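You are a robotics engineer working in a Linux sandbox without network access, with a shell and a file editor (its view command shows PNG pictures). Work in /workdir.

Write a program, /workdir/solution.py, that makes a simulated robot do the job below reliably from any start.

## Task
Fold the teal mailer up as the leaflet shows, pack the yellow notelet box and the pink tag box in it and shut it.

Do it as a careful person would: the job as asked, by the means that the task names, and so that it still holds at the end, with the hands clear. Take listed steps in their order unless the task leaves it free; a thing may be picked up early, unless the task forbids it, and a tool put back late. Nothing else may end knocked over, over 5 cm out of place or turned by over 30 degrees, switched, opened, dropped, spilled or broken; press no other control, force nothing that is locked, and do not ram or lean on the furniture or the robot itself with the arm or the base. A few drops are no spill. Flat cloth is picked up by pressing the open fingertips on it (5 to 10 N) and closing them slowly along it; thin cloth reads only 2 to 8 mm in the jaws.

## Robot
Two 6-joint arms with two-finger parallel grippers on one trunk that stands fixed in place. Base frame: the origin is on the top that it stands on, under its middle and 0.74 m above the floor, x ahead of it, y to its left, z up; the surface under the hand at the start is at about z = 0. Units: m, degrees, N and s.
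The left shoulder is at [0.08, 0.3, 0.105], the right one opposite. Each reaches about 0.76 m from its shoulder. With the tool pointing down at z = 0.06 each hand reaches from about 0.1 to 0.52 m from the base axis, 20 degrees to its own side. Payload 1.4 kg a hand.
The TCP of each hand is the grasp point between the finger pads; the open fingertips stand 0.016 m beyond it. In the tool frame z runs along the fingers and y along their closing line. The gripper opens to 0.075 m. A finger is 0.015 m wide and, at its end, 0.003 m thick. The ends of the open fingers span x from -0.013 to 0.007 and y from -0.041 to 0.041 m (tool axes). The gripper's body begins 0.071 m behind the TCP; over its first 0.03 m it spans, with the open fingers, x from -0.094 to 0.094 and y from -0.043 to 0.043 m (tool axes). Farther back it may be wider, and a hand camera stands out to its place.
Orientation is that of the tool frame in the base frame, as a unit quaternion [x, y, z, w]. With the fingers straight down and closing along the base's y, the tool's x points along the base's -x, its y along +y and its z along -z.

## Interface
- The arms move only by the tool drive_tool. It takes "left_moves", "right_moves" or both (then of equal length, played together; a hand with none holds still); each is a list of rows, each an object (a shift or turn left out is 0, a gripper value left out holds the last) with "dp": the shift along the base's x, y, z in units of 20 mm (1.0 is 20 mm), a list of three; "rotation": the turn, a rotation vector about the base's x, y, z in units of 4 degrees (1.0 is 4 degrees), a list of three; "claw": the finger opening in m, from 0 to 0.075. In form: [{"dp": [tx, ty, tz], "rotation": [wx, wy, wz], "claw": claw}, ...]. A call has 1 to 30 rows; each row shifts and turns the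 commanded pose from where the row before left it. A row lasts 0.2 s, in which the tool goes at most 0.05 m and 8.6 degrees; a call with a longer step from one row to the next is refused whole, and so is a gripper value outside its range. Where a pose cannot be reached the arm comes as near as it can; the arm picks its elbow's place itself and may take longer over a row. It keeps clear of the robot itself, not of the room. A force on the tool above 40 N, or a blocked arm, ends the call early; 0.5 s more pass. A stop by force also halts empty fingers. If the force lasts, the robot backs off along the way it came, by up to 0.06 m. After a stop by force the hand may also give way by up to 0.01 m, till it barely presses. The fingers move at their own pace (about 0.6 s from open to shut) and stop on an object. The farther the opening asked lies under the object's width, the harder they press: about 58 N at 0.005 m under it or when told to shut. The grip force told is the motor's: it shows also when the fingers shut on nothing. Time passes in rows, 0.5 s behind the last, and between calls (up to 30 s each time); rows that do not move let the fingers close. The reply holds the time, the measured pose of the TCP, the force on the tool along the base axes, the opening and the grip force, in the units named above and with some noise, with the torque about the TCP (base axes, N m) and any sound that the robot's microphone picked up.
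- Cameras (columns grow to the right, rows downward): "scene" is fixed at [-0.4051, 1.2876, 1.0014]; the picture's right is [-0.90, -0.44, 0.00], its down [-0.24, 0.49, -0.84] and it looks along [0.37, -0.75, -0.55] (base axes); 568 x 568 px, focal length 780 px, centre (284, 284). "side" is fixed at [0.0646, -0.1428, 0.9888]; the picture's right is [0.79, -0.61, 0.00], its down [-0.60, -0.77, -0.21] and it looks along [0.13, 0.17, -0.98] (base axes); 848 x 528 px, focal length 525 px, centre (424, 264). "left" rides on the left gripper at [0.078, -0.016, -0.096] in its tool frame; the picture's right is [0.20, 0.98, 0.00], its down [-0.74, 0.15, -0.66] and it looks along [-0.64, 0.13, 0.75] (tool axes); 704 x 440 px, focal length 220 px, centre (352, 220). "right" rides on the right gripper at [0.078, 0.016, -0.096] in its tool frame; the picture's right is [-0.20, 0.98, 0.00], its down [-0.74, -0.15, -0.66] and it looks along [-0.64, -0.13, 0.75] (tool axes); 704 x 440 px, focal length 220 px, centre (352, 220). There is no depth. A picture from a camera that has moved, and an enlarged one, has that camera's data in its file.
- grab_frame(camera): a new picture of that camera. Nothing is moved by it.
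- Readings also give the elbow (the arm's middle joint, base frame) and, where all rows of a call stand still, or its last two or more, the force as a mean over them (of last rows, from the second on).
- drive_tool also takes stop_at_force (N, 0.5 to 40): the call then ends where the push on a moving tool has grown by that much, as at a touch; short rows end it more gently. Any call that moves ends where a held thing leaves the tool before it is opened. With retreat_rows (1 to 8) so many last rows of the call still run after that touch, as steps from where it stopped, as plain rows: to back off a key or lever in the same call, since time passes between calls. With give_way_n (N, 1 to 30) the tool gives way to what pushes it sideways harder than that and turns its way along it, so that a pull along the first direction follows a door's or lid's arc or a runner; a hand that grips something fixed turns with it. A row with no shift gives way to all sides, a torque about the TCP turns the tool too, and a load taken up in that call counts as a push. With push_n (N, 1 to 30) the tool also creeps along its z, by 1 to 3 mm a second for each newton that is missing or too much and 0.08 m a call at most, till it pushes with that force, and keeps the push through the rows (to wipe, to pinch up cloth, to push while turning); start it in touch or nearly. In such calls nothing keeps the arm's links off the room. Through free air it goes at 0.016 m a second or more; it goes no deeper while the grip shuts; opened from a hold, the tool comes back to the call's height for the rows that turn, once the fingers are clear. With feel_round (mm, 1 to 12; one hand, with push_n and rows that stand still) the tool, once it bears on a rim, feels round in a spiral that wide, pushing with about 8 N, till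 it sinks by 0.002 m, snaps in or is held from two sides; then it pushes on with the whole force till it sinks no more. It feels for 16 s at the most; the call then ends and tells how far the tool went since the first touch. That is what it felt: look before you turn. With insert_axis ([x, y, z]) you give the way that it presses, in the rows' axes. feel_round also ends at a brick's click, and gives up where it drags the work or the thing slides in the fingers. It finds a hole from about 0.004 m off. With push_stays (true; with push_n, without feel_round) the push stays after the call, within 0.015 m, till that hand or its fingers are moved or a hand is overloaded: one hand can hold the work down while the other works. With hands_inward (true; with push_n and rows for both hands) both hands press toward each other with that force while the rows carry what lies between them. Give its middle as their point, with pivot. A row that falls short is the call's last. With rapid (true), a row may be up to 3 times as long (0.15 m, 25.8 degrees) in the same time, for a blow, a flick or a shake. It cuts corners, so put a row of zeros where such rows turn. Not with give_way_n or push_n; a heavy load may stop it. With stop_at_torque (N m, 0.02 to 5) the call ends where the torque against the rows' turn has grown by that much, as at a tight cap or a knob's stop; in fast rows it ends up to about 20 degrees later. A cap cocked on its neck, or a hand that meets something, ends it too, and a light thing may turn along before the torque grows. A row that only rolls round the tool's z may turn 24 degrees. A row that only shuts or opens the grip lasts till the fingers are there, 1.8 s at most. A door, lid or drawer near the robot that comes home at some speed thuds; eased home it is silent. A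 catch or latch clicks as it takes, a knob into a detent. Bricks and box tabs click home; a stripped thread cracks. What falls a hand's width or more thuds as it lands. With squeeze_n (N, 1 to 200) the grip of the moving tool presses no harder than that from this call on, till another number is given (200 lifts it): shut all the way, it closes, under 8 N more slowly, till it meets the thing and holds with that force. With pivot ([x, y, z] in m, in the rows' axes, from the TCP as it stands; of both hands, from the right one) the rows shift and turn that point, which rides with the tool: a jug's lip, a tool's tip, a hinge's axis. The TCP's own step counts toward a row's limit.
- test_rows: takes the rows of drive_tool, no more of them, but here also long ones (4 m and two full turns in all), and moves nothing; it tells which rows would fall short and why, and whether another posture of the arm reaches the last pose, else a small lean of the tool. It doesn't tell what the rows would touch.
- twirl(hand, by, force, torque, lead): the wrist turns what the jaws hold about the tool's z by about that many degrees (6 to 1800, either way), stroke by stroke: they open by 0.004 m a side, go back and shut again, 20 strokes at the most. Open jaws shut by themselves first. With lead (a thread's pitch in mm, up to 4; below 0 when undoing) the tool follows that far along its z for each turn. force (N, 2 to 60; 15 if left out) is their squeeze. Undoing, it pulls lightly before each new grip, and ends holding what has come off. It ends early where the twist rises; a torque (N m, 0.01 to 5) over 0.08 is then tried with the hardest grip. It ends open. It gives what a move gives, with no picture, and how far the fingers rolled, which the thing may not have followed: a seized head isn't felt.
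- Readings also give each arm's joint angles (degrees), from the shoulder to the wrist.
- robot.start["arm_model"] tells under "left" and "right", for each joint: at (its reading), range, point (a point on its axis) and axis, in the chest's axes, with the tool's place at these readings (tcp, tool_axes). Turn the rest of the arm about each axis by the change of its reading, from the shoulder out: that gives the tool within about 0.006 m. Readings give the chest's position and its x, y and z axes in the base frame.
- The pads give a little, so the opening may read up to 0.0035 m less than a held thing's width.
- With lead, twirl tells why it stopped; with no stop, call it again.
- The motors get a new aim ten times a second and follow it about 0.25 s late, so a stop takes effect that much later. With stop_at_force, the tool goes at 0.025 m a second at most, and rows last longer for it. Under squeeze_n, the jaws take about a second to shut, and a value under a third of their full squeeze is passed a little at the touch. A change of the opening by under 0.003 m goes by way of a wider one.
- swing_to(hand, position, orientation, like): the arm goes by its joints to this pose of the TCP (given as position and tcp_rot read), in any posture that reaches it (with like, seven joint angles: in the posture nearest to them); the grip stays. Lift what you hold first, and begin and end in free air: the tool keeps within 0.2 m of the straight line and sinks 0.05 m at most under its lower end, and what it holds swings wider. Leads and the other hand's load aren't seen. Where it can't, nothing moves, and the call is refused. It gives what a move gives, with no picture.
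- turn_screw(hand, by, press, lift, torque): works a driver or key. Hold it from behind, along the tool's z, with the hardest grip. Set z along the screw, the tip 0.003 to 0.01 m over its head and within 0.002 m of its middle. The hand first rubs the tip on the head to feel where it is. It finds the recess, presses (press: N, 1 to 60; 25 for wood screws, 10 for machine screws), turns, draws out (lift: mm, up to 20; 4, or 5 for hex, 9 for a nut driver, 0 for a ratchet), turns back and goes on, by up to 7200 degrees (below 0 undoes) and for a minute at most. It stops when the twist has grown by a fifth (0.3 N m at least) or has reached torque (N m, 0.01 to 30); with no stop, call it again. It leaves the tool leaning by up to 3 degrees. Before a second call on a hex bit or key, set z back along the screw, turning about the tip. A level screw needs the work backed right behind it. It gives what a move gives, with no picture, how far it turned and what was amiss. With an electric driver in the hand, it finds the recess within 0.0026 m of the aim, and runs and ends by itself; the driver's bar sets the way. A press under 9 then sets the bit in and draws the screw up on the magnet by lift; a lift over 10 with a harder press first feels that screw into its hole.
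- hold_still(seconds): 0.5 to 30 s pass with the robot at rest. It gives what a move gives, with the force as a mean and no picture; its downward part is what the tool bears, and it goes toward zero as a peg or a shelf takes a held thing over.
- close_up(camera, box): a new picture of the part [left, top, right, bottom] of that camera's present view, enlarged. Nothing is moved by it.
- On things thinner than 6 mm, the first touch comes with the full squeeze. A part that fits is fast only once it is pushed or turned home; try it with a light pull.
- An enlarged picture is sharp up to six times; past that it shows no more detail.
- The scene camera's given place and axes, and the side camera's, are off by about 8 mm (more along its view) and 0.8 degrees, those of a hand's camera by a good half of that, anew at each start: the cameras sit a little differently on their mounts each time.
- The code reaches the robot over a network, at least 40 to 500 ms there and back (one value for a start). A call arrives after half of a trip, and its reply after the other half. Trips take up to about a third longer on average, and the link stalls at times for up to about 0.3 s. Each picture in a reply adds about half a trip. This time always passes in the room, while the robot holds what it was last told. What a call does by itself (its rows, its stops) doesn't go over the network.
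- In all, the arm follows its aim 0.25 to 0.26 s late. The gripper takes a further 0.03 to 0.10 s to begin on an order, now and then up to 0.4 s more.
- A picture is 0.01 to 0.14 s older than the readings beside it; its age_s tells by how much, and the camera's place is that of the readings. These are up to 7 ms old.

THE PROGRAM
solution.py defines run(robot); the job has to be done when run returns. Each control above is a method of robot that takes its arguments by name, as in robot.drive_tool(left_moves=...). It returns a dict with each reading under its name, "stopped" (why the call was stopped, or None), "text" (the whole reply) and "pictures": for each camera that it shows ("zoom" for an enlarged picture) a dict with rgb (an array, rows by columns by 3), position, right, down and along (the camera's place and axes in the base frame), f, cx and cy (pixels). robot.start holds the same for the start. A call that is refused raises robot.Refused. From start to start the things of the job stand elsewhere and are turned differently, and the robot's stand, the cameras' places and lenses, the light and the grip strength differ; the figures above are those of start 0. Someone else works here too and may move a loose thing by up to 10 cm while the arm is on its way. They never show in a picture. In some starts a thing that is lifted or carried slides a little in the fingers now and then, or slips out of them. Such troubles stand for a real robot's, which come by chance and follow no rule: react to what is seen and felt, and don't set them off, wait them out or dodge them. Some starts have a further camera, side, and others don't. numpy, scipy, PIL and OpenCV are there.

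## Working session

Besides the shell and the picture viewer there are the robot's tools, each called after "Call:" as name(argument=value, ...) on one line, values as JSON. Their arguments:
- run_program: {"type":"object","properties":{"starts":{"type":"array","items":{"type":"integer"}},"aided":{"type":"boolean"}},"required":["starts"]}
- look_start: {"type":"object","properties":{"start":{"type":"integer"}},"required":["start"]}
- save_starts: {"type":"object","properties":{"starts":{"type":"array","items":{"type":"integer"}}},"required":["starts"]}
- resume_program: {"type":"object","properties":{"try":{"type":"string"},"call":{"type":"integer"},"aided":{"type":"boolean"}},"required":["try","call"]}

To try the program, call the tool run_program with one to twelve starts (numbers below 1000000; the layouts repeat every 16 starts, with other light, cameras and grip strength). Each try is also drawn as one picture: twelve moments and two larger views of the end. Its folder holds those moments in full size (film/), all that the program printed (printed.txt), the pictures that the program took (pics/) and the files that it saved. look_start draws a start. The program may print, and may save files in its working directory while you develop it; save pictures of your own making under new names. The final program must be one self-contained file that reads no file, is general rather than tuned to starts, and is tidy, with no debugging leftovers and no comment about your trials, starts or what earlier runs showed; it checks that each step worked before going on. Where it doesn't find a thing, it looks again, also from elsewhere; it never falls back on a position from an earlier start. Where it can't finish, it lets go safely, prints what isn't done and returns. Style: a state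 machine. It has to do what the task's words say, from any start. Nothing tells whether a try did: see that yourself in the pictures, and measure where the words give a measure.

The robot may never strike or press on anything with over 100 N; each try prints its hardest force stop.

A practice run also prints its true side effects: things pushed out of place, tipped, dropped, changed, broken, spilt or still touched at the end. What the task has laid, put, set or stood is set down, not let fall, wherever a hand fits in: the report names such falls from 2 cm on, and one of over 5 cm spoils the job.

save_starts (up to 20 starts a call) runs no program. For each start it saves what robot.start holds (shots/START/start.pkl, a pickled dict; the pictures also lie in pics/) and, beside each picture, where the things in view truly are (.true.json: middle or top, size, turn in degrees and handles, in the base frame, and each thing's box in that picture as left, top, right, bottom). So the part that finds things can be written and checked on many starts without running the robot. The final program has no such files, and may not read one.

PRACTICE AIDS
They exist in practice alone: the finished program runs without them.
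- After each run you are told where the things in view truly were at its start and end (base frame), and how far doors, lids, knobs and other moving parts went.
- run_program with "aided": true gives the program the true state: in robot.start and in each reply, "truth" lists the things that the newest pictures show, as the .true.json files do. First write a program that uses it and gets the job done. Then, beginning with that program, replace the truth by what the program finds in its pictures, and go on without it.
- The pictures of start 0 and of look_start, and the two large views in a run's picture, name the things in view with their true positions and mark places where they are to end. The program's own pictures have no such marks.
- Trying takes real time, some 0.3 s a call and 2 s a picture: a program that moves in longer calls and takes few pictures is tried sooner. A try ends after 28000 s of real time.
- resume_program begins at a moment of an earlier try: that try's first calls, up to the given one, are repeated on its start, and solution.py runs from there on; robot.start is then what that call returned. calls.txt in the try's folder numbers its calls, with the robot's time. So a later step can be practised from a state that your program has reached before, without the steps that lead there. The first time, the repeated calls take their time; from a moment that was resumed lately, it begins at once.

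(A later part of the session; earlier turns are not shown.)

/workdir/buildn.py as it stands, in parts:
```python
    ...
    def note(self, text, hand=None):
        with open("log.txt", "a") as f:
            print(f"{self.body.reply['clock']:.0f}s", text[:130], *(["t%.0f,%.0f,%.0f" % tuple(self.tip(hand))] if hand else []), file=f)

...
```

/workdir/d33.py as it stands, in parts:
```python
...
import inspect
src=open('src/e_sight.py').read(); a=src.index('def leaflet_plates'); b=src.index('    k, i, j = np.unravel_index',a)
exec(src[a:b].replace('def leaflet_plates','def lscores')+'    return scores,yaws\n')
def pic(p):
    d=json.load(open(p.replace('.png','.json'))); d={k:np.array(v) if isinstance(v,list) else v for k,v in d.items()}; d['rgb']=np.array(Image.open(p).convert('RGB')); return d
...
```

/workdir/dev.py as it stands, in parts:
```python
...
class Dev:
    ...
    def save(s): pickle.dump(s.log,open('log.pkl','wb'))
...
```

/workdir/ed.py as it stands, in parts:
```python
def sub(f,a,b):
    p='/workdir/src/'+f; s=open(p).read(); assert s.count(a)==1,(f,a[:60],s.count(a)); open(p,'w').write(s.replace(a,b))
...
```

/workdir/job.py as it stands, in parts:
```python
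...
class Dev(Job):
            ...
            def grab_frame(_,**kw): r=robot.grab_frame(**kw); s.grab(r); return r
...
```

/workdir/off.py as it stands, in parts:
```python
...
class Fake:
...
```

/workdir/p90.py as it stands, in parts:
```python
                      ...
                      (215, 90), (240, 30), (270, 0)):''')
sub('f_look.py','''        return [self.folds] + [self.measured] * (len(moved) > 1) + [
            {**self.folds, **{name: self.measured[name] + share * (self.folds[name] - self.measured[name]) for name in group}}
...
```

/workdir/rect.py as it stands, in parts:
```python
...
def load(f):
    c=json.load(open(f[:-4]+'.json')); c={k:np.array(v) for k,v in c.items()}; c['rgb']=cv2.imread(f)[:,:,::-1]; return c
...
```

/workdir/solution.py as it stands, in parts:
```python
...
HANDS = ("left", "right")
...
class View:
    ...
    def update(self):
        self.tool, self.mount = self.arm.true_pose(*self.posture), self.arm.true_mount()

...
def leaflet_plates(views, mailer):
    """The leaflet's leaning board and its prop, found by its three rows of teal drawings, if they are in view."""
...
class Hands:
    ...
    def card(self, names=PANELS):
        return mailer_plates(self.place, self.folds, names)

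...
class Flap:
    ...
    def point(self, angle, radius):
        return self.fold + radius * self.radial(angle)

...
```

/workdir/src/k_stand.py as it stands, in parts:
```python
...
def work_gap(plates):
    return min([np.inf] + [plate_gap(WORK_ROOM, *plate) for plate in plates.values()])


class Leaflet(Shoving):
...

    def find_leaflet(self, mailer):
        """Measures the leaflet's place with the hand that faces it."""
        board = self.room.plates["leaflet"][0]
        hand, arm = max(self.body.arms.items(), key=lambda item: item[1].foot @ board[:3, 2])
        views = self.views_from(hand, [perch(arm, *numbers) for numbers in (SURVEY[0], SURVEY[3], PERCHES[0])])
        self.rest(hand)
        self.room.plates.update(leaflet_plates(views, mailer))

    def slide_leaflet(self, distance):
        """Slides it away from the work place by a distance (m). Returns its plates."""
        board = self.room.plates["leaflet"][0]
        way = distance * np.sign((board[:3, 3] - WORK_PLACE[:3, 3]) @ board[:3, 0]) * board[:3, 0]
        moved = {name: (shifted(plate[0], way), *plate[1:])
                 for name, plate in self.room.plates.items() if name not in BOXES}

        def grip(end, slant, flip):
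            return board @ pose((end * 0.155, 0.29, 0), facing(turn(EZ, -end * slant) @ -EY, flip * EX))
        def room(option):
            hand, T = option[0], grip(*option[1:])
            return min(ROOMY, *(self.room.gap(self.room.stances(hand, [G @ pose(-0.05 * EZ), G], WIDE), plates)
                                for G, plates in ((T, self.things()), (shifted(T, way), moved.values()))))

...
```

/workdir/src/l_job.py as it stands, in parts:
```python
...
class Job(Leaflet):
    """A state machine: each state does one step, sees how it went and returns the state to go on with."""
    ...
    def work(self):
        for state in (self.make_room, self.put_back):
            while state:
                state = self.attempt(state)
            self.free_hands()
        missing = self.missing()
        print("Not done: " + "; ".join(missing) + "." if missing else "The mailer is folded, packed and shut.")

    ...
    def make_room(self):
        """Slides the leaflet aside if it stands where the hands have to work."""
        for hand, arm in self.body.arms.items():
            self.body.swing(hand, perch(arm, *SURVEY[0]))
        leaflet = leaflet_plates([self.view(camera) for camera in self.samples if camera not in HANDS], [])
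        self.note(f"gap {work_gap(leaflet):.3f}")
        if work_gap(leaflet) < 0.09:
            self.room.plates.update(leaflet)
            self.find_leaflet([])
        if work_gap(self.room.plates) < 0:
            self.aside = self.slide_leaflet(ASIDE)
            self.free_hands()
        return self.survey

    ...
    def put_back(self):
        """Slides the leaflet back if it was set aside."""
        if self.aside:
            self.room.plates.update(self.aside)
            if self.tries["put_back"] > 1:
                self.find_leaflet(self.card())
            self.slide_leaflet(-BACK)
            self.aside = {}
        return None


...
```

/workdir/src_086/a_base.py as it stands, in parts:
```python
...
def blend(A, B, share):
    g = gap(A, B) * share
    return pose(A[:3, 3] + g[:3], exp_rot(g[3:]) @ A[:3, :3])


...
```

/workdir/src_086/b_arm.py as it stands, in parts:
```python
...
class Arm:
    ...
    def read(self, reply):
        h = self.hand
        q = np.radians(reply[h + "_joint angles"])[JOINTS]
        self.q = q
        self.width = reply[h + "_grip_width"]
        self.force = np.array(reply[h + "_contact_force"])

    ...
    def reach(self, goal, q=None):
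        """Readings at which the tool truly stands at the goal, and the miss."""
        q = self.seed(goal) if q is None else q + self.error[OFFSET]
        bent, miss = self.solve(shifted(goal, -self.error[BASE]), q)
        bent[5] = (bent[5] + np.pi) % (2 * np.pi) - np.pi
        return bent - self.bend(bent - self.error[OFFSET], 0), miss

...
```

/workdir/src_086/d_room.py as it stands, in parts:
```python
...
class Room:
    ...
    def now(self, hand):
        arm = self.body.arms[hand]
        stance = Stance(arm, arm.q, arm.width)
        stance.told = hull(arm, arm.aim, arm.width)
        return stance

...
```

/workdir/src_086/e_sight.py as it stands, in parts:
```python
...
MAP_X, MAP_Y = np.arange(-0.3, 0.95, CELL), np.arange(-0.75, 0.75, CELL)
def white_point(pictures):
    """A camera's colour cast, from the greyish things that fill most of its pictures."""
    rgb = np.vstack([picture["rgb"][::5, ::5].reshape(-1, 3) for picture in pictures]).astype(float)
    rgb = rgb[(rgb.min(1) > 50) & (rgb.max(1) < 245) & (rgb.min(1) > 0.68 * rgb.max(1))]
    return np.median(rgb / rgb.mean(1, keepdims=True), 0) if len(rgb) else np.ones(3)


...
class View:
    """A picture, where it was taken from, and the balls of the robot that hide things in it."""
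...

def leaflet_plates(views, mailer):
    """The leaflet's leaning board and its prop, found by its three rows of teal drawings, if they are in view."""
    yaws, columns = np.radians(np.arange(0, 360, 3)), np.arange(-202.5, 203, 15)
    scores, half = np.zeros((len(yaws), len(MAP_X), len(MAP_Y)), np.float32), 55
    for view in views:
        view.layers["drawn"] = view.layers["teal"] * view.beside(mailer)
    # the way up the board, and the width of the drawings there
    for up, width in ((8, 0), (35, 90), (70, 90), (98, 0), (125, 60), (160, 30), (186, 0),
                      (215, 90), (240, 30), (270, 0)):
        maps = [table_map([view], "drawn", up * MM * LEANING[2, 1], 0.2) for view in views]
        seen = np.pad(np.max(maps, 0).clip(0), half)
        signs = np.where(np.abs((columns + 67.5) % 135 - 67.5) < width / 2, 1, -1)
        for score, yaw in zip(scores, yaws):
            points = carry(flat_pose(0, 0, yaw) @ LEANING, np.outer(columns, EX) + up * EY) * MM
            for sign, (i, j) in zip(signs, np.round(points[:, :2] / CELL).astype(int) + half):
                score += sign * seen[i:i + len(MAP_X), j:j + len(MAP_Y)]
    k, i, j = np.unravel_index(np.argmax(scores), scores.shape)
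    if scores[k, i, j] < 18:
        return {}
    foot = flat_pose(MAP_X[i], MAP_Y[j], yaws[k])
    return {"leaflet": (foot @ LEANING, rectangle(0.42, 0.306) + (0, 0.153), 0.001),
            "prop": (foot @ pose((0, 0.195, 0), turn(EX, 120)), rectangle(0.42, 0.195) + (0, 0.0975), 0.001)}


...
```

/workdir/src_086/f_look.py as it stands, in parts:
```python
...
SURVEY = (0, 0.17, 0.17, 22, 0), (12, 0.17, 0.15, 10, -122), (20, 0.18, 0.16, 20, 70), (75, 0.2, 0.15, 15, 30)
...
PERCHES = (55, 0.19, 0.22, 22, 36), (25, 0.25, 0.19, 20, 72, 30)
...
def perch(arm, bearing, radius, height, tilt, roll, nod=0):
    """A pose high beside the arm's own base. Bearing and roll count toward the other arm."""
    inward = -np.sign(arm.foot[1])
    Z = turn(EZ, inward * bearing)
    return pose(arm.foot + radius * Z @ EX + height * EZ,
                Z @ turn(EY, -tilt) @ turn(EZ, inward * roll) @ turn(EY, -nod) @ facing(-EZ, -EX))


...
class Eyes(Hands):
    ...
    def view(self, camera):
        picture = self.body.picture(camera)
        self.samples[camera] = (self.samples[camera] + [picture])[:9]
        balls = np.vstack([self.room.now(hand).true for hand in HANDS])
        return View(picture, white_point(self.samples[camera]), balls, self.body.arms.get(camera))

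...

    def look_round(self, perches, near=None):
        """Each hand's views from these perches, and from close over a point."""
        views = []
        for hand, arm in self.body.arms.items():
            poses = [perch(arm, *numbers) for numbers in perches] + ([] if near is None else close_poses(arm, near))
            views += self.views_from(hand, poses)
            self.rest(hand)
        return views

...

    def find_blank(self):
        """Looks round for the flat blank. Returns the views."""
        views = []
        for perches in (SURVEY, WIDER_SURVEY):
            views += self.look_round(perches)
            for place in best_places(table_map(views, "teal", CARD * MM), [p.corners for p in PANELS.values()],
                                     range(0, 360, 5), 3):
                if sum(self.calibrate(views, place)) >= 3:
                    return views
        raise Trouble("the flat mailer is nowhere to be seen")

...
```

Call:
run_program(starts=[138,122,106], aided=true)

```text
start 138: the program ran to its end; ended at 70 s after 29 calls; force stops 0; side effects: none; picture: runs/088_start138/film.png
truly, at the start (base frame, m): teal mailer middle [0.437, -0.261, 0.002], turned 4.0 degrees; yellow notelet box middle [0.225, -0.18, 0.009], turned -131.0 degrees; teal mailer inside top [0.437, -0.257, 0.003], turned 4.0 degrees; pink tag box middle [0.779, -0.107, 0.009], turned -55.0 degrees; teal mailer front wall middle [0.442, -0.346, 0.002], turned to 0.0 degrees (shut 90.0, open 0.0); teal mailer left outer wall middle [0.32, -0.268, 0.002], turned to -0.0 degrees (shut 90.0, open 0.0); teal mailer left front ear middle [0.332, -0.352, 0.002], turned to -0.0 degrees (shut 90.0, open 0.0); mailer leaflet middle [0.5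, 0.182, 0.133], turned 8.0 degrees; teal mailer left wall top middle [0.287, -0.27, 0.002], turned to 0.0 degrees (shut 90.0, open 0.0); teal mailer back wall middle [0.431, -0.175, 0.002], turned to -0.0 degrees (shut 90.0, open 0.0); teal mailer left back ear middle [0.322, -0.183, 0.002], turned to 0.0 degrees (shut 90.0, open 0.0); teal mailer left inner wall middle [0.256, -0.272, 0.002], turned to 0.0 degrees (shut 90.0, open 0.0); teal mailer right front ear middle [0.552, -0.338, 0.002], turned to -0.0 degrees (shut 90.0, open 0.0); teal mailer right outer wall middle [0.554, -0.253, 0.002], turned to -0.0 degrees (shut 90.0, open 0.0); teal mailer right back ear middle [0.541, -0.17, 0.002], turned to 0.0 degrees (shut 90.0, open 0.0); teal mailer right wall top middle [0.586, -0.251, 0.002], turned to 0.0 degrees (shut 90.0, open 0.0)
truly, at the end (base frame, m): teal mailer middle [0.437, -0.261, 0.002], turned 4.0 degrees; yellow notelet box middle [0.225, -0.18, 0.009], turned -131.0 degrees; teal mailer inside top [0.437, -0.257, 0.003], turned 4.0 degrees; pink tag box middle [0.779, -0.107, 0.009], turned -55.0 degrees; teal mailer left inner wall middle [0.256, -0.272, 0.002], turned to 0.0 degrees (shut 90.0, open 0.0); teal mailer left wall top middle [0.287, -0.27, 0.002], turned to 0.0 degrees (shut 90.0, open 0.0); teal mailer left outer wall middle [0.32, -0.268, 0.002], turned to -0.0 degrees (shut 90.0, open 0.0); teal mailer left front ear middle [0.332, -0.352, 0.002], turned to -0.0 degrees (shut 90.0, open 0.0); teal mailer left back ear middle [0.322, -0.183, 0.002], turned to 0.0 degrees (shut 90.0, open 0.0); teal mailer front wall middle [0.442, -0.346, 0.002], turned to 0.0 degrees (shut 90.0, open 0.0); teal mailer back wall middle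 [0.431, -0.175, 0.002], turned to -0.0 degrees (shut 90.0, open 0.0); teal mailer left lid wing middle [0.328, -0.097, 0.002], turned to 0.0 degrees (shut 90.0, open 0.0); mailer leaflet middle [0.518, 0.185, 0.133], turned 10.0 degrees; teal mailer lid middle [0.426, -0.092, 0.002], turned to -0.0 degrees (shut 90.0, open 0.0); teal mailer right front ear middle [0.552, -0.338, 0.002], turned to -0.0 degrees (shut 90.0, open 0.0); teal mailer right outer wall middle [0.554, -0.253, 0.002], turned to -0.0 degrees (shut 90.0, open 0.0)
truly, parts that move: teal mailer front wall turns from 90 (shut) to 0 (open) degrees: 0 at the start, 0 to 0 on the way, 0 at the end; teal mailer left outer wall turns from 90 (shut) to 0 (open) degrees: -0 at the start, -0 to -0 on the way, -0 at the end; teal mailer left front ear turns from 90 (shut) to 0 (open) degrees: -0 at the start, -0 to -0 on the way, -0 at the end; teal mailer left wall top turns from 90 (shut) to 0 (open) degrees: 0 at the start, 0 to 0 on the way, 0 at the end; teal mailer back wall turns from 90 (shut) to 0 (open) degrees: -0 at the start, -0 to -0 on the way, -0 at the end; teal mailer left back ear turns from 90 (shut) to 0 (open) degrees: 0 at the start, 0 to 0 on the way, 0 at the end; teal mailer left inner wall turns from 90 (shut) to 0 (open) degrees: 0 at the start, 0 to 0 on the way, 0 at the end; teal mailer right front ear turns from 90 (shut) to 0 (open) degrees: -0 at the start, -0 to -0 on the way, -0 at the end
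[]
[]
[([0.518, 0.185, 0.133], 10.0)]
[([0.518, 0.185, 0.133], 10.0)]
The mailer is folded, packed and shut.

start 122: the program ran to its end; ended at 25 s after 19 calls; force stops 0; side effects: none; picture: runs/088_start122/film.png
truly, at the start (base frame, m): teal mailer middle [0.437, -0.261, 0.002], turned 4.0 degrees; yellow notelet box middle [0.225, -0.18, 0.009], turned -131.0 degrees; teal mailer inside top [0.437, -0.257, 0.003], turned 4.0 degrees; pink tag box middle [0.779, -0.107, 0.009], turned -55.0 degrees; teal mailer front wall middle [0.442, -0.346, 0.002], turned to 0.0 degrees (shut 90.0, open 0.0); teal mailer left outer wall middle [0.32, -0.268, 0.002], turned to -0.0 degrees (shut 90.0, open 0.0); teal mailer left front ear middle [0.332, -0.352, 0.002], turned to -0.0 degrees (shut 90.0, open 0.0); mailer leaflet middle [0.503, 0.178, 0.133], turned 8.0 degrees; teal mailer left wall top middle [0.287, -0.27, 0.002], turned to 0.0 degrees (shut 90.0, open 0.0); teal mailer back wall middle [0.431, -0.175, 0.002], turned to -0.0 degrees (shut 90.0, open 0.0); teal mailer left back ear middle [0.322, -0.183, 0.002], turned to 0.0 degrees (shut 90.0, open 0.0); teal mailer left inner wall middle [0.256, -0.272, 0.002], turned to 0.0 degrees (shut 90.0, open 0.0); teal mailer right front ear middle [0.552, -0.338, 0.002], turned to -0.0 degrees (shut 90.0, open 0.0); teal mailer right outer wall middle [0.554, -0.253, 0.002], turned to -0.0 degrees (shut 90.0, open 0.0); teal mailer right back ear middle [0.541, -0.17, 0.002], turned to 0.0 degrees (shut 90.0, open 0.0); teal mailer right wall top middle [0.586, -0.251, 0.002], turned to 0.0 degrees (shut 90.0, open 0.0)
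truly, at the end (base frame, m): teal mailer middle [0.437, -0.261, 0.002], turned 4.0 degrees; yellow notelet box middle [0.225, -0.18, 0.009], turned -131.0 degrees; teal mailer inside top [0.437, -0.257, 0.003], turned 4.0 degrees; pink tag box middle [0.779, -0.107, 0.009], turned -55.0 degrees; teal mailer left inner wall middle [0.256, -0.272, 0.002], turned to 0.0 degrees (shut 90.0, open 0.0); teal mailer left wall top middle [0.287, -0.27, 0.002], turned to 0.0 degrees (shut 90.0, open 0.0); teal mailer left outer wall middle [0.32, -0.268, 0.002], turned to -0.0 degrees (shut 90.0, open 0.0); teal mailer left front ear middle [0.332, -0.352, 0.002], turned to -0.0 degrees (shut 90.0, open 0.0); teal mailer left back ear middle [0.322, -0.183, 0.002], turned to 0.0 degrees (shut 90.0, open 0.0); teal mailer front wall middle [0.442, -0.346, 0.002], turned to 0.0 degrees (shut 90.0, open 0.0); teal mailer back wall middle [0.431, -0.175, 0.002], turned to -0.0 degrees (shut 90.0, open 0.0); teal mailer left lid wing middle [0.328, -0.097, 0.002], turned to 0.0 degrees (shut 90.0, open 0.0); mailer leaflet middle [0.503, 0.178, 0.133], turned 8.0 degrees; teal mailer lid middle [0.426, -0.092, 0.002], turned to -0.0 degrees (shut 90.0, open 0.0); teal mailer right front ear middle [0.552, -0.338, 0.002], turned to -0.0 degrees (shut 90.0, open 0.0); teal mailer right outer wall middle [0.554, -0.253, 0.002], turned to -0.0 degrees (shut 90.0, open 0.0)
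truly, parts that move: teal mailer front wall turns from 90 (shut) to 0 (open) degrees: 0 at the start, 0 to 0 on the way, 0 at the end; teal mailer left outer wall turns from 90 (shut) to 0 (open) degrees: -0 at the start, -0 to -0 on the way, -0 at the end; teal mailer left front ear turns from 90 (shut) to 0 (open) degrees: -0 at the start, -0 to -0 on the way, -0 at the end; teal mailer left wall top turns from 90 (shut) to 0 (open) degrees: 0 at the start, 0 to 0 on the way, 0 at the end; teal mailer back wall turns from 90 (shut) to 0 (open) degrees: -0 at the start, -0 to -0 on the way, -0 at the end; teal mailer left back ear turns from 90 (shut) to 0 (open) degrees: 0 at the start, 0 to 0 on the way, 0 at the end; teal mailer left inner wall turns from 90 (shut) to 0 (open) degrees: 0 at the start, 0 to 0 on the way, 0 at the end; teal mailer right front ear turns from 90 (shut) to 0 (open) degrees: -0 at the start, -0 to -0 on the way, -0 at the end
[([0.503, 0.178, 0.133], 8.0)]
[([0.503, 0.178, 0.133], 8.0)]
[([0.503, 0.178, 0.133], 8.0)]
[([0.503, 0.178, 0.133], 8.0)]
The mailer is folded, packed and shut.

start 106: the program ran to its end; ended at 71 s after 29 calls; force stops 0; side effects: none; picture: runs/088_start106/film.png
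truly, at the start (base frame, m): teal mailer middle [0.437, -0.261, 0.002], turned 4.0 degrees; yellow notelet box middle [0.225, -0.18, 0.009], turned -131.0 degrees; teal mailer inside top [0.437, -0.257, 0.003], turned 4.0 degrees; pink tag box middle [0.779, -0.107, 0.009], turned -55.0 degrees; teal mailer front wall middle [0.442, -0.346, 0.002], turned to 0.0 degrees (shut 90.0, open 0.0); teal mailer left outer wall middle [0.32, -0.268, 0.002], turned to -0.0 degrees (shut 90.0, open 0.0); teal mailer left front ear middle [0.332, -0.352, 0.002], turned to -0.0 degrees (shut 90.0, open 0.0); mailer leaflet middle [0.5, 0.182, 0.133], turned 8.0 degrees; teal mailer left wall top middle [0.287, -0.27, 0.002], turned to 0.0 degrees (shut 90.0, open 0.0); teal mailer back wall middle [0.431, -0.175, 0.002], turned to -0.0 degrees (shut 90.0, open 0.0); teal mailer left back ear middle [0.322, -0.183, 0.002], turned to 0.0 degrees (shut 90.0, open 0.0); teal mailer left inner wall middle [0.256, -0.272, 0.002], turned to 0.0 degrees (shut 90.0, open 0.0); teal mailer right front ear middle [0.552, -0.338, 0.002], turned to -0.0 degrees (shut 90.0, open 0.0); teal mailer right outer wall middle [0.554, -0.253, 0.002], turned to -0.0 degrees (shut 90.0, open 0.0); teal mailer right back ear middle [0.541, -0.17, 0.002], turned to 0.0 degrees (shut 90.0, open 0.0); teal mailer right wall top middle [0.586, -0.251, 0.002], turned to 0.0 degrees (shut 90.0, open 0.0)
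truly, at the end (base frame, m): teal mailer middle [0.437, -0.261, 0.002], turned 4.0 degrees; yellow notelet box middle [0.225, -0.18, 0.009], turned -131.0 degrees; teal mailer inside top [0.437, -0.257, 0.003], turned 4.0 degrees; pink tag box middle [0.779, -0.107, 0.009], turned -55.0 degrees; teal mailer left inner wall middle [0.256, -0.272, 0.002], turned to 0.0 degrees (shut 90.0, open 0.0); teal mailer left wall top middle [0.287, -0.27, 0.002], turned to 0.0 degrees (shut 90.0, open 0.0); teal mailer left outer wall middle [0.32, -0.268, 0.002], turned to -0.0 degrees (shut 90.0, open 0.0); teal mailer left front ear middle [0.332, -0.352, 0.002], turned to -0.0 degrees (shut 90.0, open 0.0); teal mailer left back ear middle [0.322, -0.183, 0.002], turned to 0.0 degrees (shut 90.0, open 0.0); teal mailer front wall middle [0.442, -0.346, 0.002], turned to 0.0 degrees (shut 90.0, open 0.0); teal mailer back wall middle [0.431, -0.175, 0.002], turned to -0.0 degrees (shut 90.0, open 0.0); teal mailer left lid wing middle [0.328, -0.097, 0.002], turned to 0.0 degrees (shut 90.0, open 0.0); mailer leaflet middle [0.529, 0.188, 0.133], turned 14.0 degrees; teal mailer lid middle [0.426, -0.092, 0.002], turned to -0.0 degrees (shut 90.0, open 0.0); teal mailer right front ear middle [0.552, -0.338, 0.002], turned to -0.0 degrees (shut 90.0, open 0.0); teal mailer right outer wall middle [0.554, -0.253, 0.002], turned to -0.0 degrees (shut 90.0, open 0.0)
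truly, parts that move: teal mailer front wall turns from 90 (shut) to 0 (open) degrees: 0 at the start, 0 to 0 on the way, 0 at the end; teal mailer left outer wall turns from 90 (shut) to 0 (open) degrees: -0 at the start, -0 to -0 on the way, -0 at the end; teal mailer left front ear turns from 90 (shut) to 0 (open) degrees: -0 at the start, -0 to -0 on the way, -0 at the end; teal mailer left wall top turns from 90 (shut) to 0 (open) degrees: 0 at the start, 0 to 0 on the way, 0 at the end; teal mailer back wall turns from 90 (shut) to 0 (open) degrees: -0 at the start, -0 to -0 on the way, -0 at the end; teal mailer left back ear turns from 90 (shut) to 0 (open) degrees: 0 at the start, 0 to 0 on the way, 0 at the end; teal mailer left inner wall turns from 90 (shut) to 0 (open) degrees: 0 at the start, 0 to 0 on the way, 0 at the end; teal mailer right front ear turns from 90 (shut) to 0 (open) degrees: -0 at the start, -0 to -0 on the way, -0 at the end
[]
[]
[([0.529, 0.188, 0.133], 14.0)]
[([0.529, 0.188, 0.133], 14.0)]
The mailer is folded, packed and shut.
```

```bash
cd /workdir; cat runs/088_*/log.txt; python -c "
from PIL import Image, ImageDraw
import glob
o=Image.new('RGB',(3*520,2*520))
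for k,n in enumerate((138,122,106)):
    fs=sorted(glob.glob(f'runs/088_start{n}/pics/*scene.png'))
    for r,f in enumerate(fs[-2:]):
        i=Image.blend(Image.open(fs[0]).convert('RGB'),Image.open(f).convert('RGB'),0.5); i.thumbnail((520,520)); o.paste(i,(k*520,r*520))
o.save('v088.png')
"
```

```text
0s == make_room 
3s gap -0.075
21s leaflet [510.  75.] 9 by 0.200 left [-1, 45, -1] room 0.020
33s pinched 0.0025 t347,189,242
38s slid 0.0025 t540,225,238
46s == survey 
46s == put_back 
46s leaflet [707.53766812 106.28689301] 9 by -0.185 left [-1, 45, -1] room 0.020
57s pinched 0.0027 t146,475,240
62s slid 0.0026 t-32,460,244
0s == make_room 
3s gap 0.004
17s == survey 
24s == put_back 
0s == make_room 
3s gap -0.048
20s leaflet [530.  80.] 6 by 0.200 left [-1, 45, -1] room 0.020
32s pinched 0.0028 t371,205,245
38s slid 0.0026 t568,229,244
46s == survey 
46s == put_back 
46s leaflet [728.90437907 100.90569265] 6 by -0.185 left [-1, 45, -1] room 0.020
56s pinched 0.0032 t178,474,240
61s slid 0.0025 t-5,472,243
```

View /workdir/v088.png

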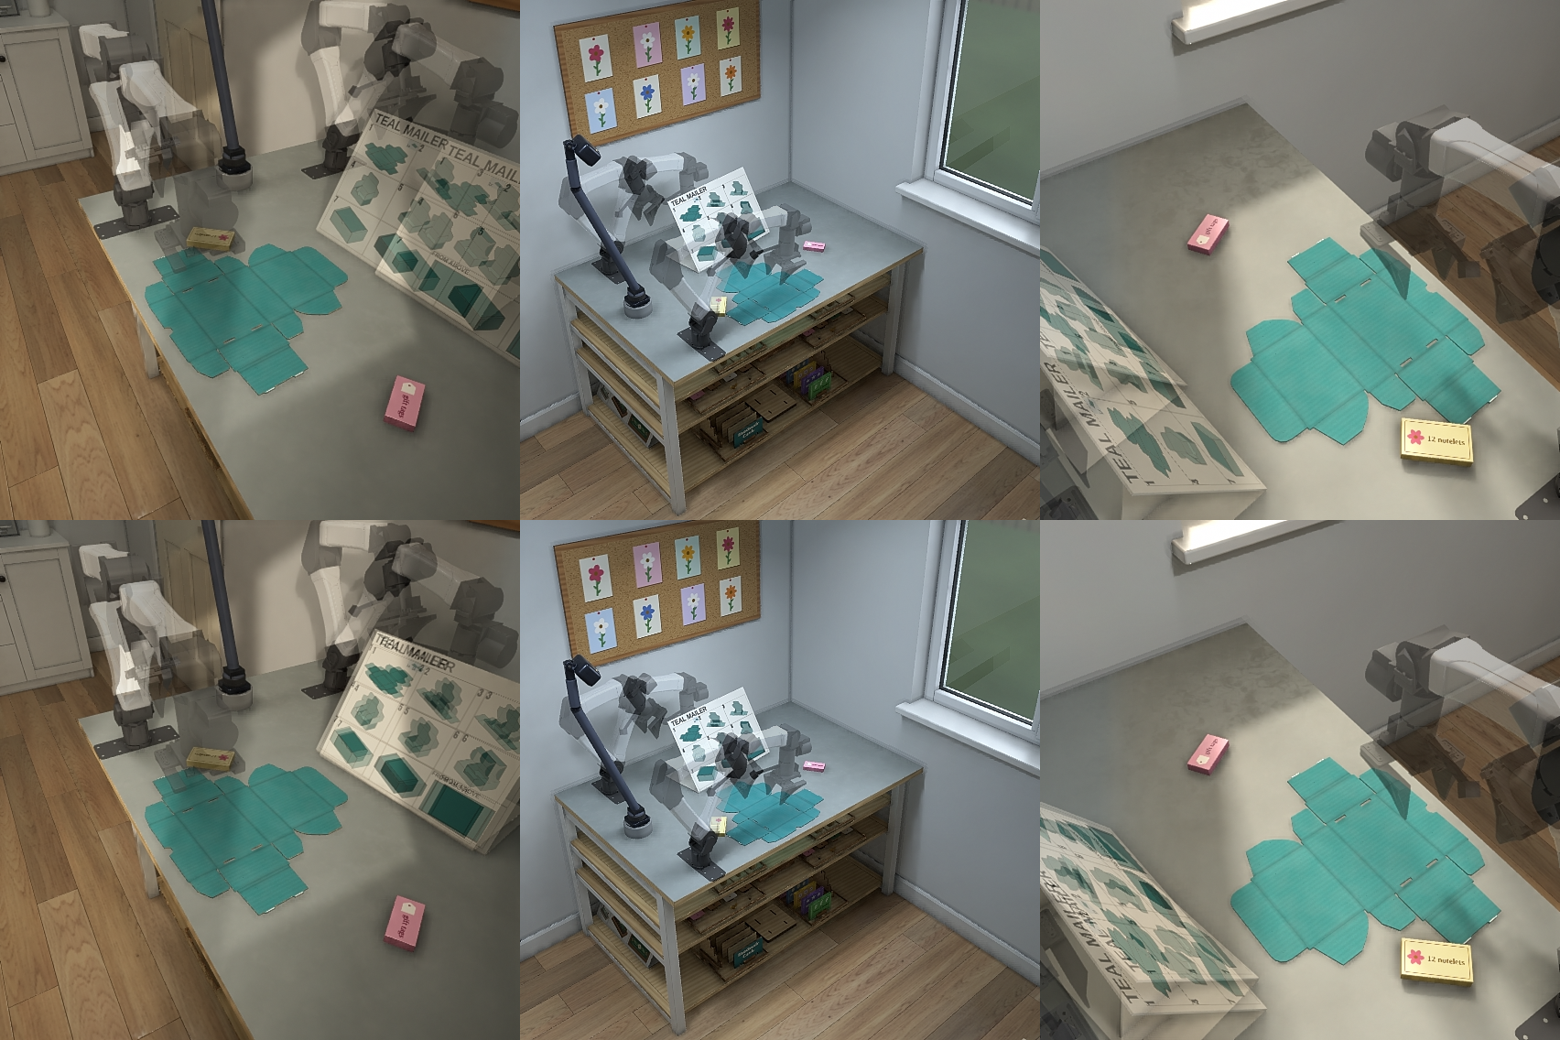

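```bash
cd /workdir && cat > d34.py <<'E'
from off import *
from PIL import Image
src=open('src/e_sight.py').read(); a=src.index('def leaflet_plates'); b=src.index('    k, i, j = np.unravel_index',a)
exec(src[a:b].replace('def leaflet_plates','def lscores')+'    return scores,yaws\n')
def pic(p):
    d=json.load(open(p.replace('.png','.json'))); d={k:np.array(v) if isinstance(v,list) else v for k,v in d.items()}; d['rgb']=np.array(Image.open(p).convert('RGB')); return d
o=Image.new('RGB',(3*528,3*330))
for m,n in enumerate((138,122,106)):
    fs=sorted(glob.glob(f'runs/088_start{n}/pics/*_right.png'))[1:4]; P=[pic(f) for f in fs]
    s=Job(Fake(10)); arm=s.body.arms['right']; arm.heading=np.zeros(6)
    views=[]
    for c,(p,k) in enumerate(zip(P,(SURVEY[0],SURVEY[3],PERCHES[0]))):
        arm.q=arm.reach(perch(arm,*k))[0]; arm.aim=arm.q; arm.width=0
        views.append(View(p,white_point(P),s.room.now('right').true,arm)); o.paste(Image.fromarray(p['rgb']).resize((528,330)),(c*528,m*330))
    for name,vs in [('all',views)]+[(str(i),[v]) for i,v in enumerate(views)]:
        S,yaws=lscores(vs,[]); k,i,j=np.unravel_index(np.argmax(S),S.shape)
        print(n,name,f'best {S.max():.0f} at {MAP_X[i]:.3f},{MAP_Y[j]:.3f},{np.degrees(yaws[k]):.0f}',flush=True)
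o.save('v088b.png')
E
python d34.py; grep -n "def table_map" -A24 src/e_sight.py; grep -n "def beside" -A10 src/e_sight.py
```

```text
138 all best 10 at 0.265,-0.285,93
138 0 best 30 at 0.495,0.075,12
138 1 best 12 at 0.750,0.295,222
138 2 best 27 at 0.575,0.175,3
122 all best 11 at 0.270,-0.150,87
122 0 best 30 at 0.470,0.045,12
122 1 best 16 at 0.425,0.155,0
122 2 best 34 at 0.560,0.140,6
106 all best 10 at 0.265,-0.150,90
106 0 best 27 at 0.480,0.065,12
106 1 best 11 at 0.520,0.405,231
106 2 best 21 at 0.410,0.145,0
220:def table_map(views, colour, height, least=0.45):
221-    """Seen from above at a height: up to 1 where the views show the colour, down to -1 where they do not."""
222-    X = np.stack(np.meshgrid(MAP_X, MAP_Y, [height], indexing="ij"), -1).reshape(-1, 3)
223-    votes, weights = np.zeros(len(X)), np.zeros(len(X))
224-    for view in views:
225-        local = carry(inverse(view.camera()), X)
226-        shown = view.shows(local)
227-        pixels = project(view.picture, local[shown])
228-        vote = np.where(view.value(colour, pixels) > least, 1, -view.value("plain", pixels))
229-        steep = (view.camera()[2, 3] / np.linalg.norm(local[shown], axis=1)) ** 2
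230-        votes[shown] += steep * vote
231-        weights[shown] += steep * np.abs(vote)
232-    return (votes / (weights + 0.03)).reshape(len(MAP_X), -1).astype(np.float32)
233-
234-
235-def best_places(seen, polygons, yaws, count):
236-    """Where a flat shape lies best on the map, with the colour inside it and none in a band around."""
237-    half = int(max(np.abs(np.linalg.norm(p, axis=1)).max() for p in polygons) / CELL) + 6
238-    seen, found = cv2.copyMakeBorder(seen, half, half, half, half, cv2.BORDER_CONSTANT), []
239-    for yaw in np.radians(yaws):
240-        shape = np.zeros((2 * half + 1,) * 2, np.float32)
241-        for polygon in polygons:
242-            cells = polygon @ spin(EZ, yaw)[:2, :2].T / CELL + half
243-            cv2.fillPoly(shape, [np.round(16 * cells[:, ::-1]).astype(np.int32)], 1.0, shift=4)
244-        band = cv2.dilate(shape, np.ones((9, 9))) - shape
145:    def beside(self, plates):
146-        """A picture that is 0 on and near the plates and 1 elsewhere."""
147-        free = np.isinf(self.depths(plates, self.camera(), self.grid())).reshape(len(range(2, self.size[0], 4)), -1)
148-        return cv2.resize(cv2.erode(free.T.astype(np.float32), np.ones((5, 5))), tuple(self.size.tolist()))
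149-
150-    def filling(self, colour, plates, camera):
151-        """How many pixels of a grid should show the plates, and how many of them have their colour."""
152-        pixels = self.grid()
153-        depths = self.depths(plates, camera, pixels)
154-        pixels, depths = pixels[np.isfinite(depths)], depths[np.isfinite(depths)]
155-        pixels = pixels[self.shows(self.rays(pixels) * depths[:, None])]
```

View /workdir/v088b.png

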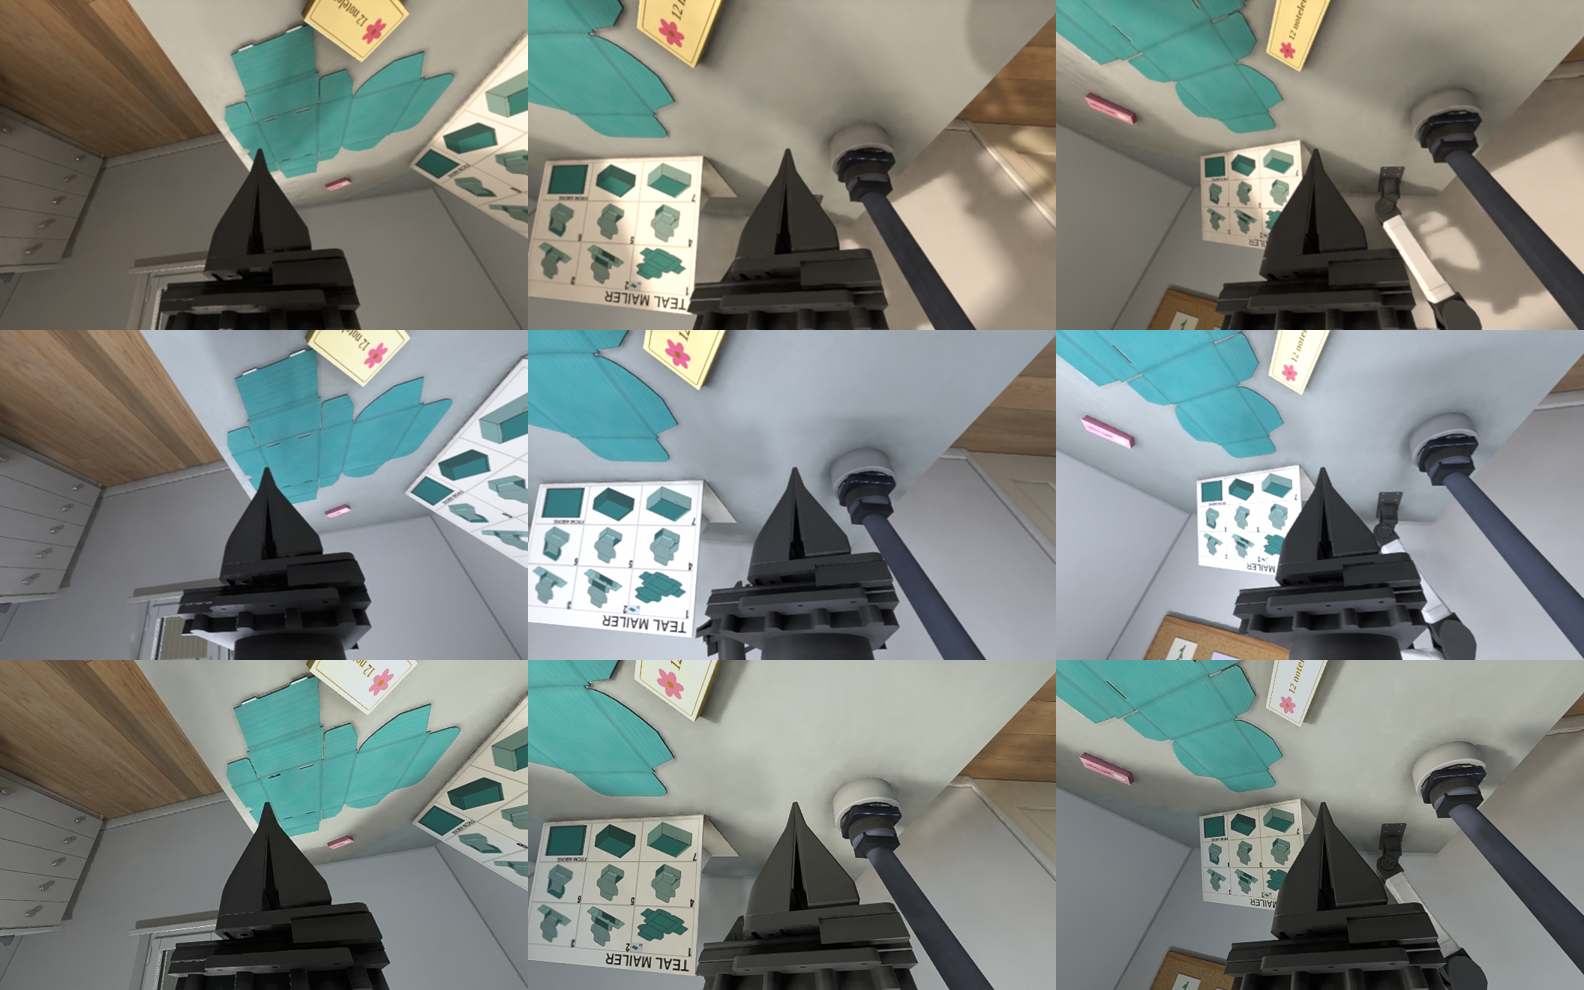

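```bash
cd /workdir && python - <<'E'
from ed import *
f='f_look.py'
sub(f,'''    def look_round(self, perches, near=None):
        """Each hand's views from these perches, and from close over a point."""
        views = []
        for hand, arm in self.body.arms.items():
''','''    def look_round(self, perches, near=None, hands=HANDS):
        """Each hand's views from these perches, and from close over a point."""
        views = []
        for hand in hands:
            arm = self.body.arms[hand]
''')
sub(f,'''    def find_blank(self):''','''    def find_blank(self, hands=HANDS):''')
sub(f,'''            views += self.look_round(perches)
            for place in best''','''            views += self.look_round(perches, hands=hands)
            for place in best''')
s=open('src/k_stand.py').read()
a=s.index('    def find_leaflet'); b=s.index('    def slide_leaflet')
s=s[:a]+'''    def find_leaflet(self):
        """The fixed cameras place it roughly. If it is near, the hand that faces it measures its place."""
        rough = leaflet_plates([self.view(camera) for camera in self.samples if camera not in HANDS], [])
        self.note(f"gap {work_gap(rough):.3f}")
        if work_gap(rough) < 0.075:
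            self.room.plates.update(rough)
            hand = max(HANDS, key=lambda hand: self.body.arms[hand].foot @ rough["leaflet"][0][:3, 2])
            with suppress(Trouble):
                views = self.find_blank([hand])
                self.room.plates.update(leaflet_plates(views, self.card()))

'''+s[b:]
open('src/k_stand.py','w').write(s)
s=open('src/l_job.py').read()
a=s.index('        leaflet = leaflet_plates([self.view'); b=s.index('            self.aside = self.slide_leaflet')
s=s[:a]+'''        self.find_leaflet()
        if work_gap(self.room.plates) < 0.02:
'''+s[b:]
s=s.replace('''                self.find_leaflet(self.card())
''','''                self.room.plates.update(leaflet_plates(self.look_round(SURVEY), self.card()))
''')
open('src/l_job.py','w').write(s)
E
python buildn.py; cat >> solution.py <<'E'


class Exp(Noted):
    def survey(self):
        return None

    def missing(self):
        r = self.robot.grab_frame(camera="scene")
        return [str([(t["centre"], t["yaw"]) for t in r.get("truth", []) if "leaflet" in t["name"]])]


def run(robot):
    Exp(robot).work()
E
```

```text
(no output)
```

Call:
run_program(starts=[138,122], aided=true)

```text
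start 138: the program ran to its end; ended at 90 s after 32 calls; force stops 0; side effects: none; picture: runs/089_start138/film.png
truly, at the start (base frame, m): teal mailer middle [0.437, -0.261, 0.002], turned 4.0 degrees; yellow notelet box middle [0.225, -0.18, 0.009], turned -131.0 degrees; teal mailer inside top [0.437, -0.257, 0.003], turned 4.0 degrees; pink tag box middle [0.779, -0.107, 0.009], turned -55.0 degrees; teal mailer front wall middle [0.442, -0.346, 0.002], turned to 0.0 degrees (shut 90.0, open 0.0); teal mailer left outer wall middle [0.32, -0.268, 0.002], turned to -0.0 degrees (shut 90.0, open 0.0); teal mailer left front ear middle [0.332, -0.352, 0.002], turned to -0.0 degrees (shut 90.0, open 0.0); mailer leaflet middle [0.5, 0.182, 0.133], turned 8.0 degrees; teal mailer left wall top middle [0.287, -0.27, 0.002], turned to 0.0 degrees (shut 90.0, open 0.0); teal mailer back wall middle [0.431, -0.175, 0.002], turned to -0.0 degrees (shut 90.0, open 0.0); teal mailer left back ear middle [0.322, -0.183, 0.002], turned to 0.0 degrees (shut 90.0, open 0.0); teal mailer left inner wall middle [0.256, -0.272, 0.002], turned to 0.0 degrees (shut 90.0, open 0.0); teal mailer right front ear middle [0.552, -0.338, 0.002], turned to -0.0 degrees (shut 90.0, open 0.0); teal mailer right outer wall middle [0.554, -0.253, 0.002], turned to -0.0 degrees (shut 90.0, open 0.0); teal mailer right back ear middle [0.541, -0.17, 0.002], turned to 0.0 degrees (shut 90.0, open 0.0); teal mailer right wall top middle [0.586, -0.251, 0.002], turned to 0.0 degrees (shut 90.0, open 0.0)
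truly, at the end (base frame, m): teal mailer middle [0.437, -0.261, 0.002], turned 4.0 degrees; yellow notelet box middle [0.225, -0.18, 0.009], turned -131.0 degrees; teal mailer inside top [0.437, -0.257, 0.003], turned 4.0 degrees; pink tag box middle [0.779, -0.107, 0.009], turned -55.0 degrees; teal mailer left inner wall middle [0.256, -0.272, 0.002], turned to 0.0 degrees (shut 90.0, open 0.0); teal mailer left wall top middle [0.287, -0.27, 0.002], turned to 0.0 degrees (shut 90.0, open 0.0); teal mailer left outer wall middle [0.32, -0.268, 0.002], turned to -0.0 degrees (shut 90.0, open 0.0); teal mailer left front ear middle [0.332, -0.352, 0.002], turned to -0.0 degrees (shut 90.0, open 0.0); teal mailer left back ear middle [0.322, -0.183, 0.002], turned to 0.0 degrees (shut 90.0, open 0.0); teal mailer front wall middle [0.442, -0.346, 0.002], turned to 0.0 degrees (shut 90.0, open 0.0); teal mailer back wall middle [0.431, -0.175, 0.002], turned to -0.0 degrees (shut 90.0, open 0.0); teal mailer left lid wing middle [0.328, -0.097, 0.002], turned to 0.0 degrees (shut 90.0, open 0.0); mailer leaflet middle [0.524, 0.202, 0.133], turned 10.0 degrees; teal mailer lid middle [0.426, -0.092, 0.002], turned to -0.0 degrees (shut 90.0, open 0.0); teal mailer right front ear middle [0.552, -0.338, 0.002], turned to -0.0 degrees (shut 90.0, open 0.0); teal mailer right outer wall middle [0.554, -0.253, 0.002], turned to -0.0 degrees (shut 90.0, open 0.0)
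truly, parts that move: teal mailer front wall turns from 90 (shut) to 0 (open) degrees: 0 at the start, 0 to 0 on the way, 0 at the end; teal mailer left outer wall turns from 90 (shut) to 0 (open) degrees: -0 at the start, -0 to -0 on the way, -0 at the end; teal mailer left front ear turns from 90 (shut) to 0 (open) degrees: -0 at the start, -0 to -0 on the way, -0 at the end; teal mailer left wall top turns from 90 (shut) to 0 (open) degrees: 0 at the start, 0 to 0 on the way, 0 at the end; teal mailer back wall turns from 90 (shut) to 0 (open) degrees: -0 at the start, -0 to -0 on the way, -0 at the end; teal mailer left back ear turns from 90 (shut) to 0 (open) degrees: 0 at the start, 0 to 0 on the way, 0 at the end; teal mailer left inner wall turns from 90 (shut) to 0 (open) degrees: 0 at the start, 0 to 0 on the way, 0 at the end; teal mailer right front ear turns from 90 (shut) to 0 (open) degrees: -0 at the start, -0 to -0 on the way, -0 at the end
Not done: [([0.524, 0.202, 0.133], 10.0)].

start 122: the program ran to its end; ended at 78 s after 32 calls; force stops 0; side effects: none; picture: runs/089_start122/film.png
truly, at the start (base frame, m): teal mailer middle [0.437, -0.261, 0.002], turned 4.0 degrees; yellow notelet box middle [0.225, -0.18, 0.009], turned -131.0 degrees; teal mailer inside top [0.437, -0.257, 0.003], turned 4.0 degrees; pink tag box middle [0.779, -0.107, 0.009], turned -55.0 degrees; teal mailer front wall middle [0.442, -0.346, 0.002], turned to 0.0 degrees (shut 90.0, open 0.0); teal mailer left outer wall middle [0.32, -0.268, 0.002], turned to -0.0 degrees (shut 90.0, open 0.0); teal mailer left front ear middle [0.332, -0.352, 0.002], turned to -0.0 degrees (shut 90.0, open 0.0); mailer leaflet middle [0.503,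 0.178, 0.133], turned 8.0 degrees; teal mailer left wall top middle [0.287, -0.27, 0.002], turned to 0.0 degrees (shut 90.0, open 0.0); teal mailer back wall middle [0.431, -0.175, 0.002], turned to -0.0 degrees (shut 90.0, open 0.0); teal mailer left back ear middle [0.322, -0.183, 0.002], turned to 0.0 degrees (shut 90.0, open 0.0); teal mailer left inner wall middle [0.256, -0.272, 0.002], turned to 0.0 degrees (shut 90.0, open 0.0); teal mailer right front ear middle [0.552, -0.338, 0.002], turned to -0.0 degrees (shut 90.0, open 0.0); teal mailer right outer wall middle [0.554, -0.253, 0.002], turned to -0.0 degrees (shut 90.0, open 0.0); teal mailer right back ear middle [0.541, -0.17, 0.002], turned to 0.0 degrees (shut 90.0, open 0.0); teal mailer right wall top middle [0.586, -0.251, 0.002], turned to 0.0 degrees (shut 90.0, open 0.0)
truly, at the end (base frame, m): teal mailer middle [0.437, -0.261, 0.002], turned 4.0 degrees; yellow notelet box middle [0.225, -0.18, 0.009], turned -131.0 degrees; teal mailer inside top [0.437, -0.257, 0.003], turned 4.0 degrees; pink tag box middle [0.779, -0.107, 0.009], turned -55.0 degrees; teal mailer left inner wall middle [0.256, -0.272, 0.002], turned to 0.0 degrees (shut 90.0, open 0.0); teal mailer left wall top middle [0.287, -0.27, 0.002], turned to 0.0 degrees (shut 90.0, open 0.0); teal mailer left outer wall middle [0.32, -0.268, 0.002], turned to -0.0 degrees (shut 90.0, open 0.0); teal mailer left front ear middle [0.332, -0.352, 0.002], turned to -0.0 degrees (shut 90.0, open 0.0); teal mailer left back ear middle [0.322, -0.183, 0.002], turned to 0.0 degrees (shut 90.0, open 0.0); teal mailer front wall middle [0.442, -0.346, 0.002], turned to 0.0 degrees (shut 90.0, open 0.0); teal mailer back wall middle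 [0.431, -0.175, 0.002], turned to -0.0 degrees (shut 90.0, open 0.0); teal mailer left lid wing middle [0.328, -0.097, 0.002], turned to 0.0 degrees (shut 90.0, open 0.0); mailer leaflet middle [0.531, 0.195, 0.133], turned 11.0 degrees; teal mailer lid middle [0.426, -0.092, 0.002], turned to -0.0 degrees (shut 90.0, open 0.0); teal mailer right front ear middle [0.552, -0.338, 0.002], turned to -0.0 degrees (shut 90.0, open 0.0); teal mailer right outer wall middle [0.554, -0.253, 0.002], turned to -0.0 degrees (shut 90.0, open 0.0)
truly, parts that move: teal mailer front wall turns from 90 (shut) to 0 (open) degrees: 0 at the start, 0 to 0 on the way, 0 at the end; teal mailer left outer wall turns from 90 (shut) to 0 (open) degrees: -0 at the start, -0 to -0 on the way, -0 at the end; teal mailer left front ear turns from 90 (shut) to 0 (open) degrees: -0 at the start, -0 to -0 on the way, -0 at the end; teal mailer left wall top turns from 90 (shut) to 0 (open) degrees: 0 at the start, 0 to 0 on the way, 0 at the end; teal mailer back wall turns from 90 (shut) to 0 (open) degrees: -0 at the start, -0 to -0 on the way, -0 at the end; teal mailer left back ear turns from 90 (shut) to 0 (open) degrees: 0 at the start, 0 to 0 on the way, 0 at the end; teal mailer left inner wall turns from 90 (shut) to 0 (open) degrees: 0 at the start, 0 to 0 on the way, 0 at the end; teal mailer right front ear turns from 90 (shut) to 0 (open) degrees: -0 at the start, -0 to -0 on the way, -0 at the end
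Not done: [([0.531, 0.195, 0.133], 11.0)].
```

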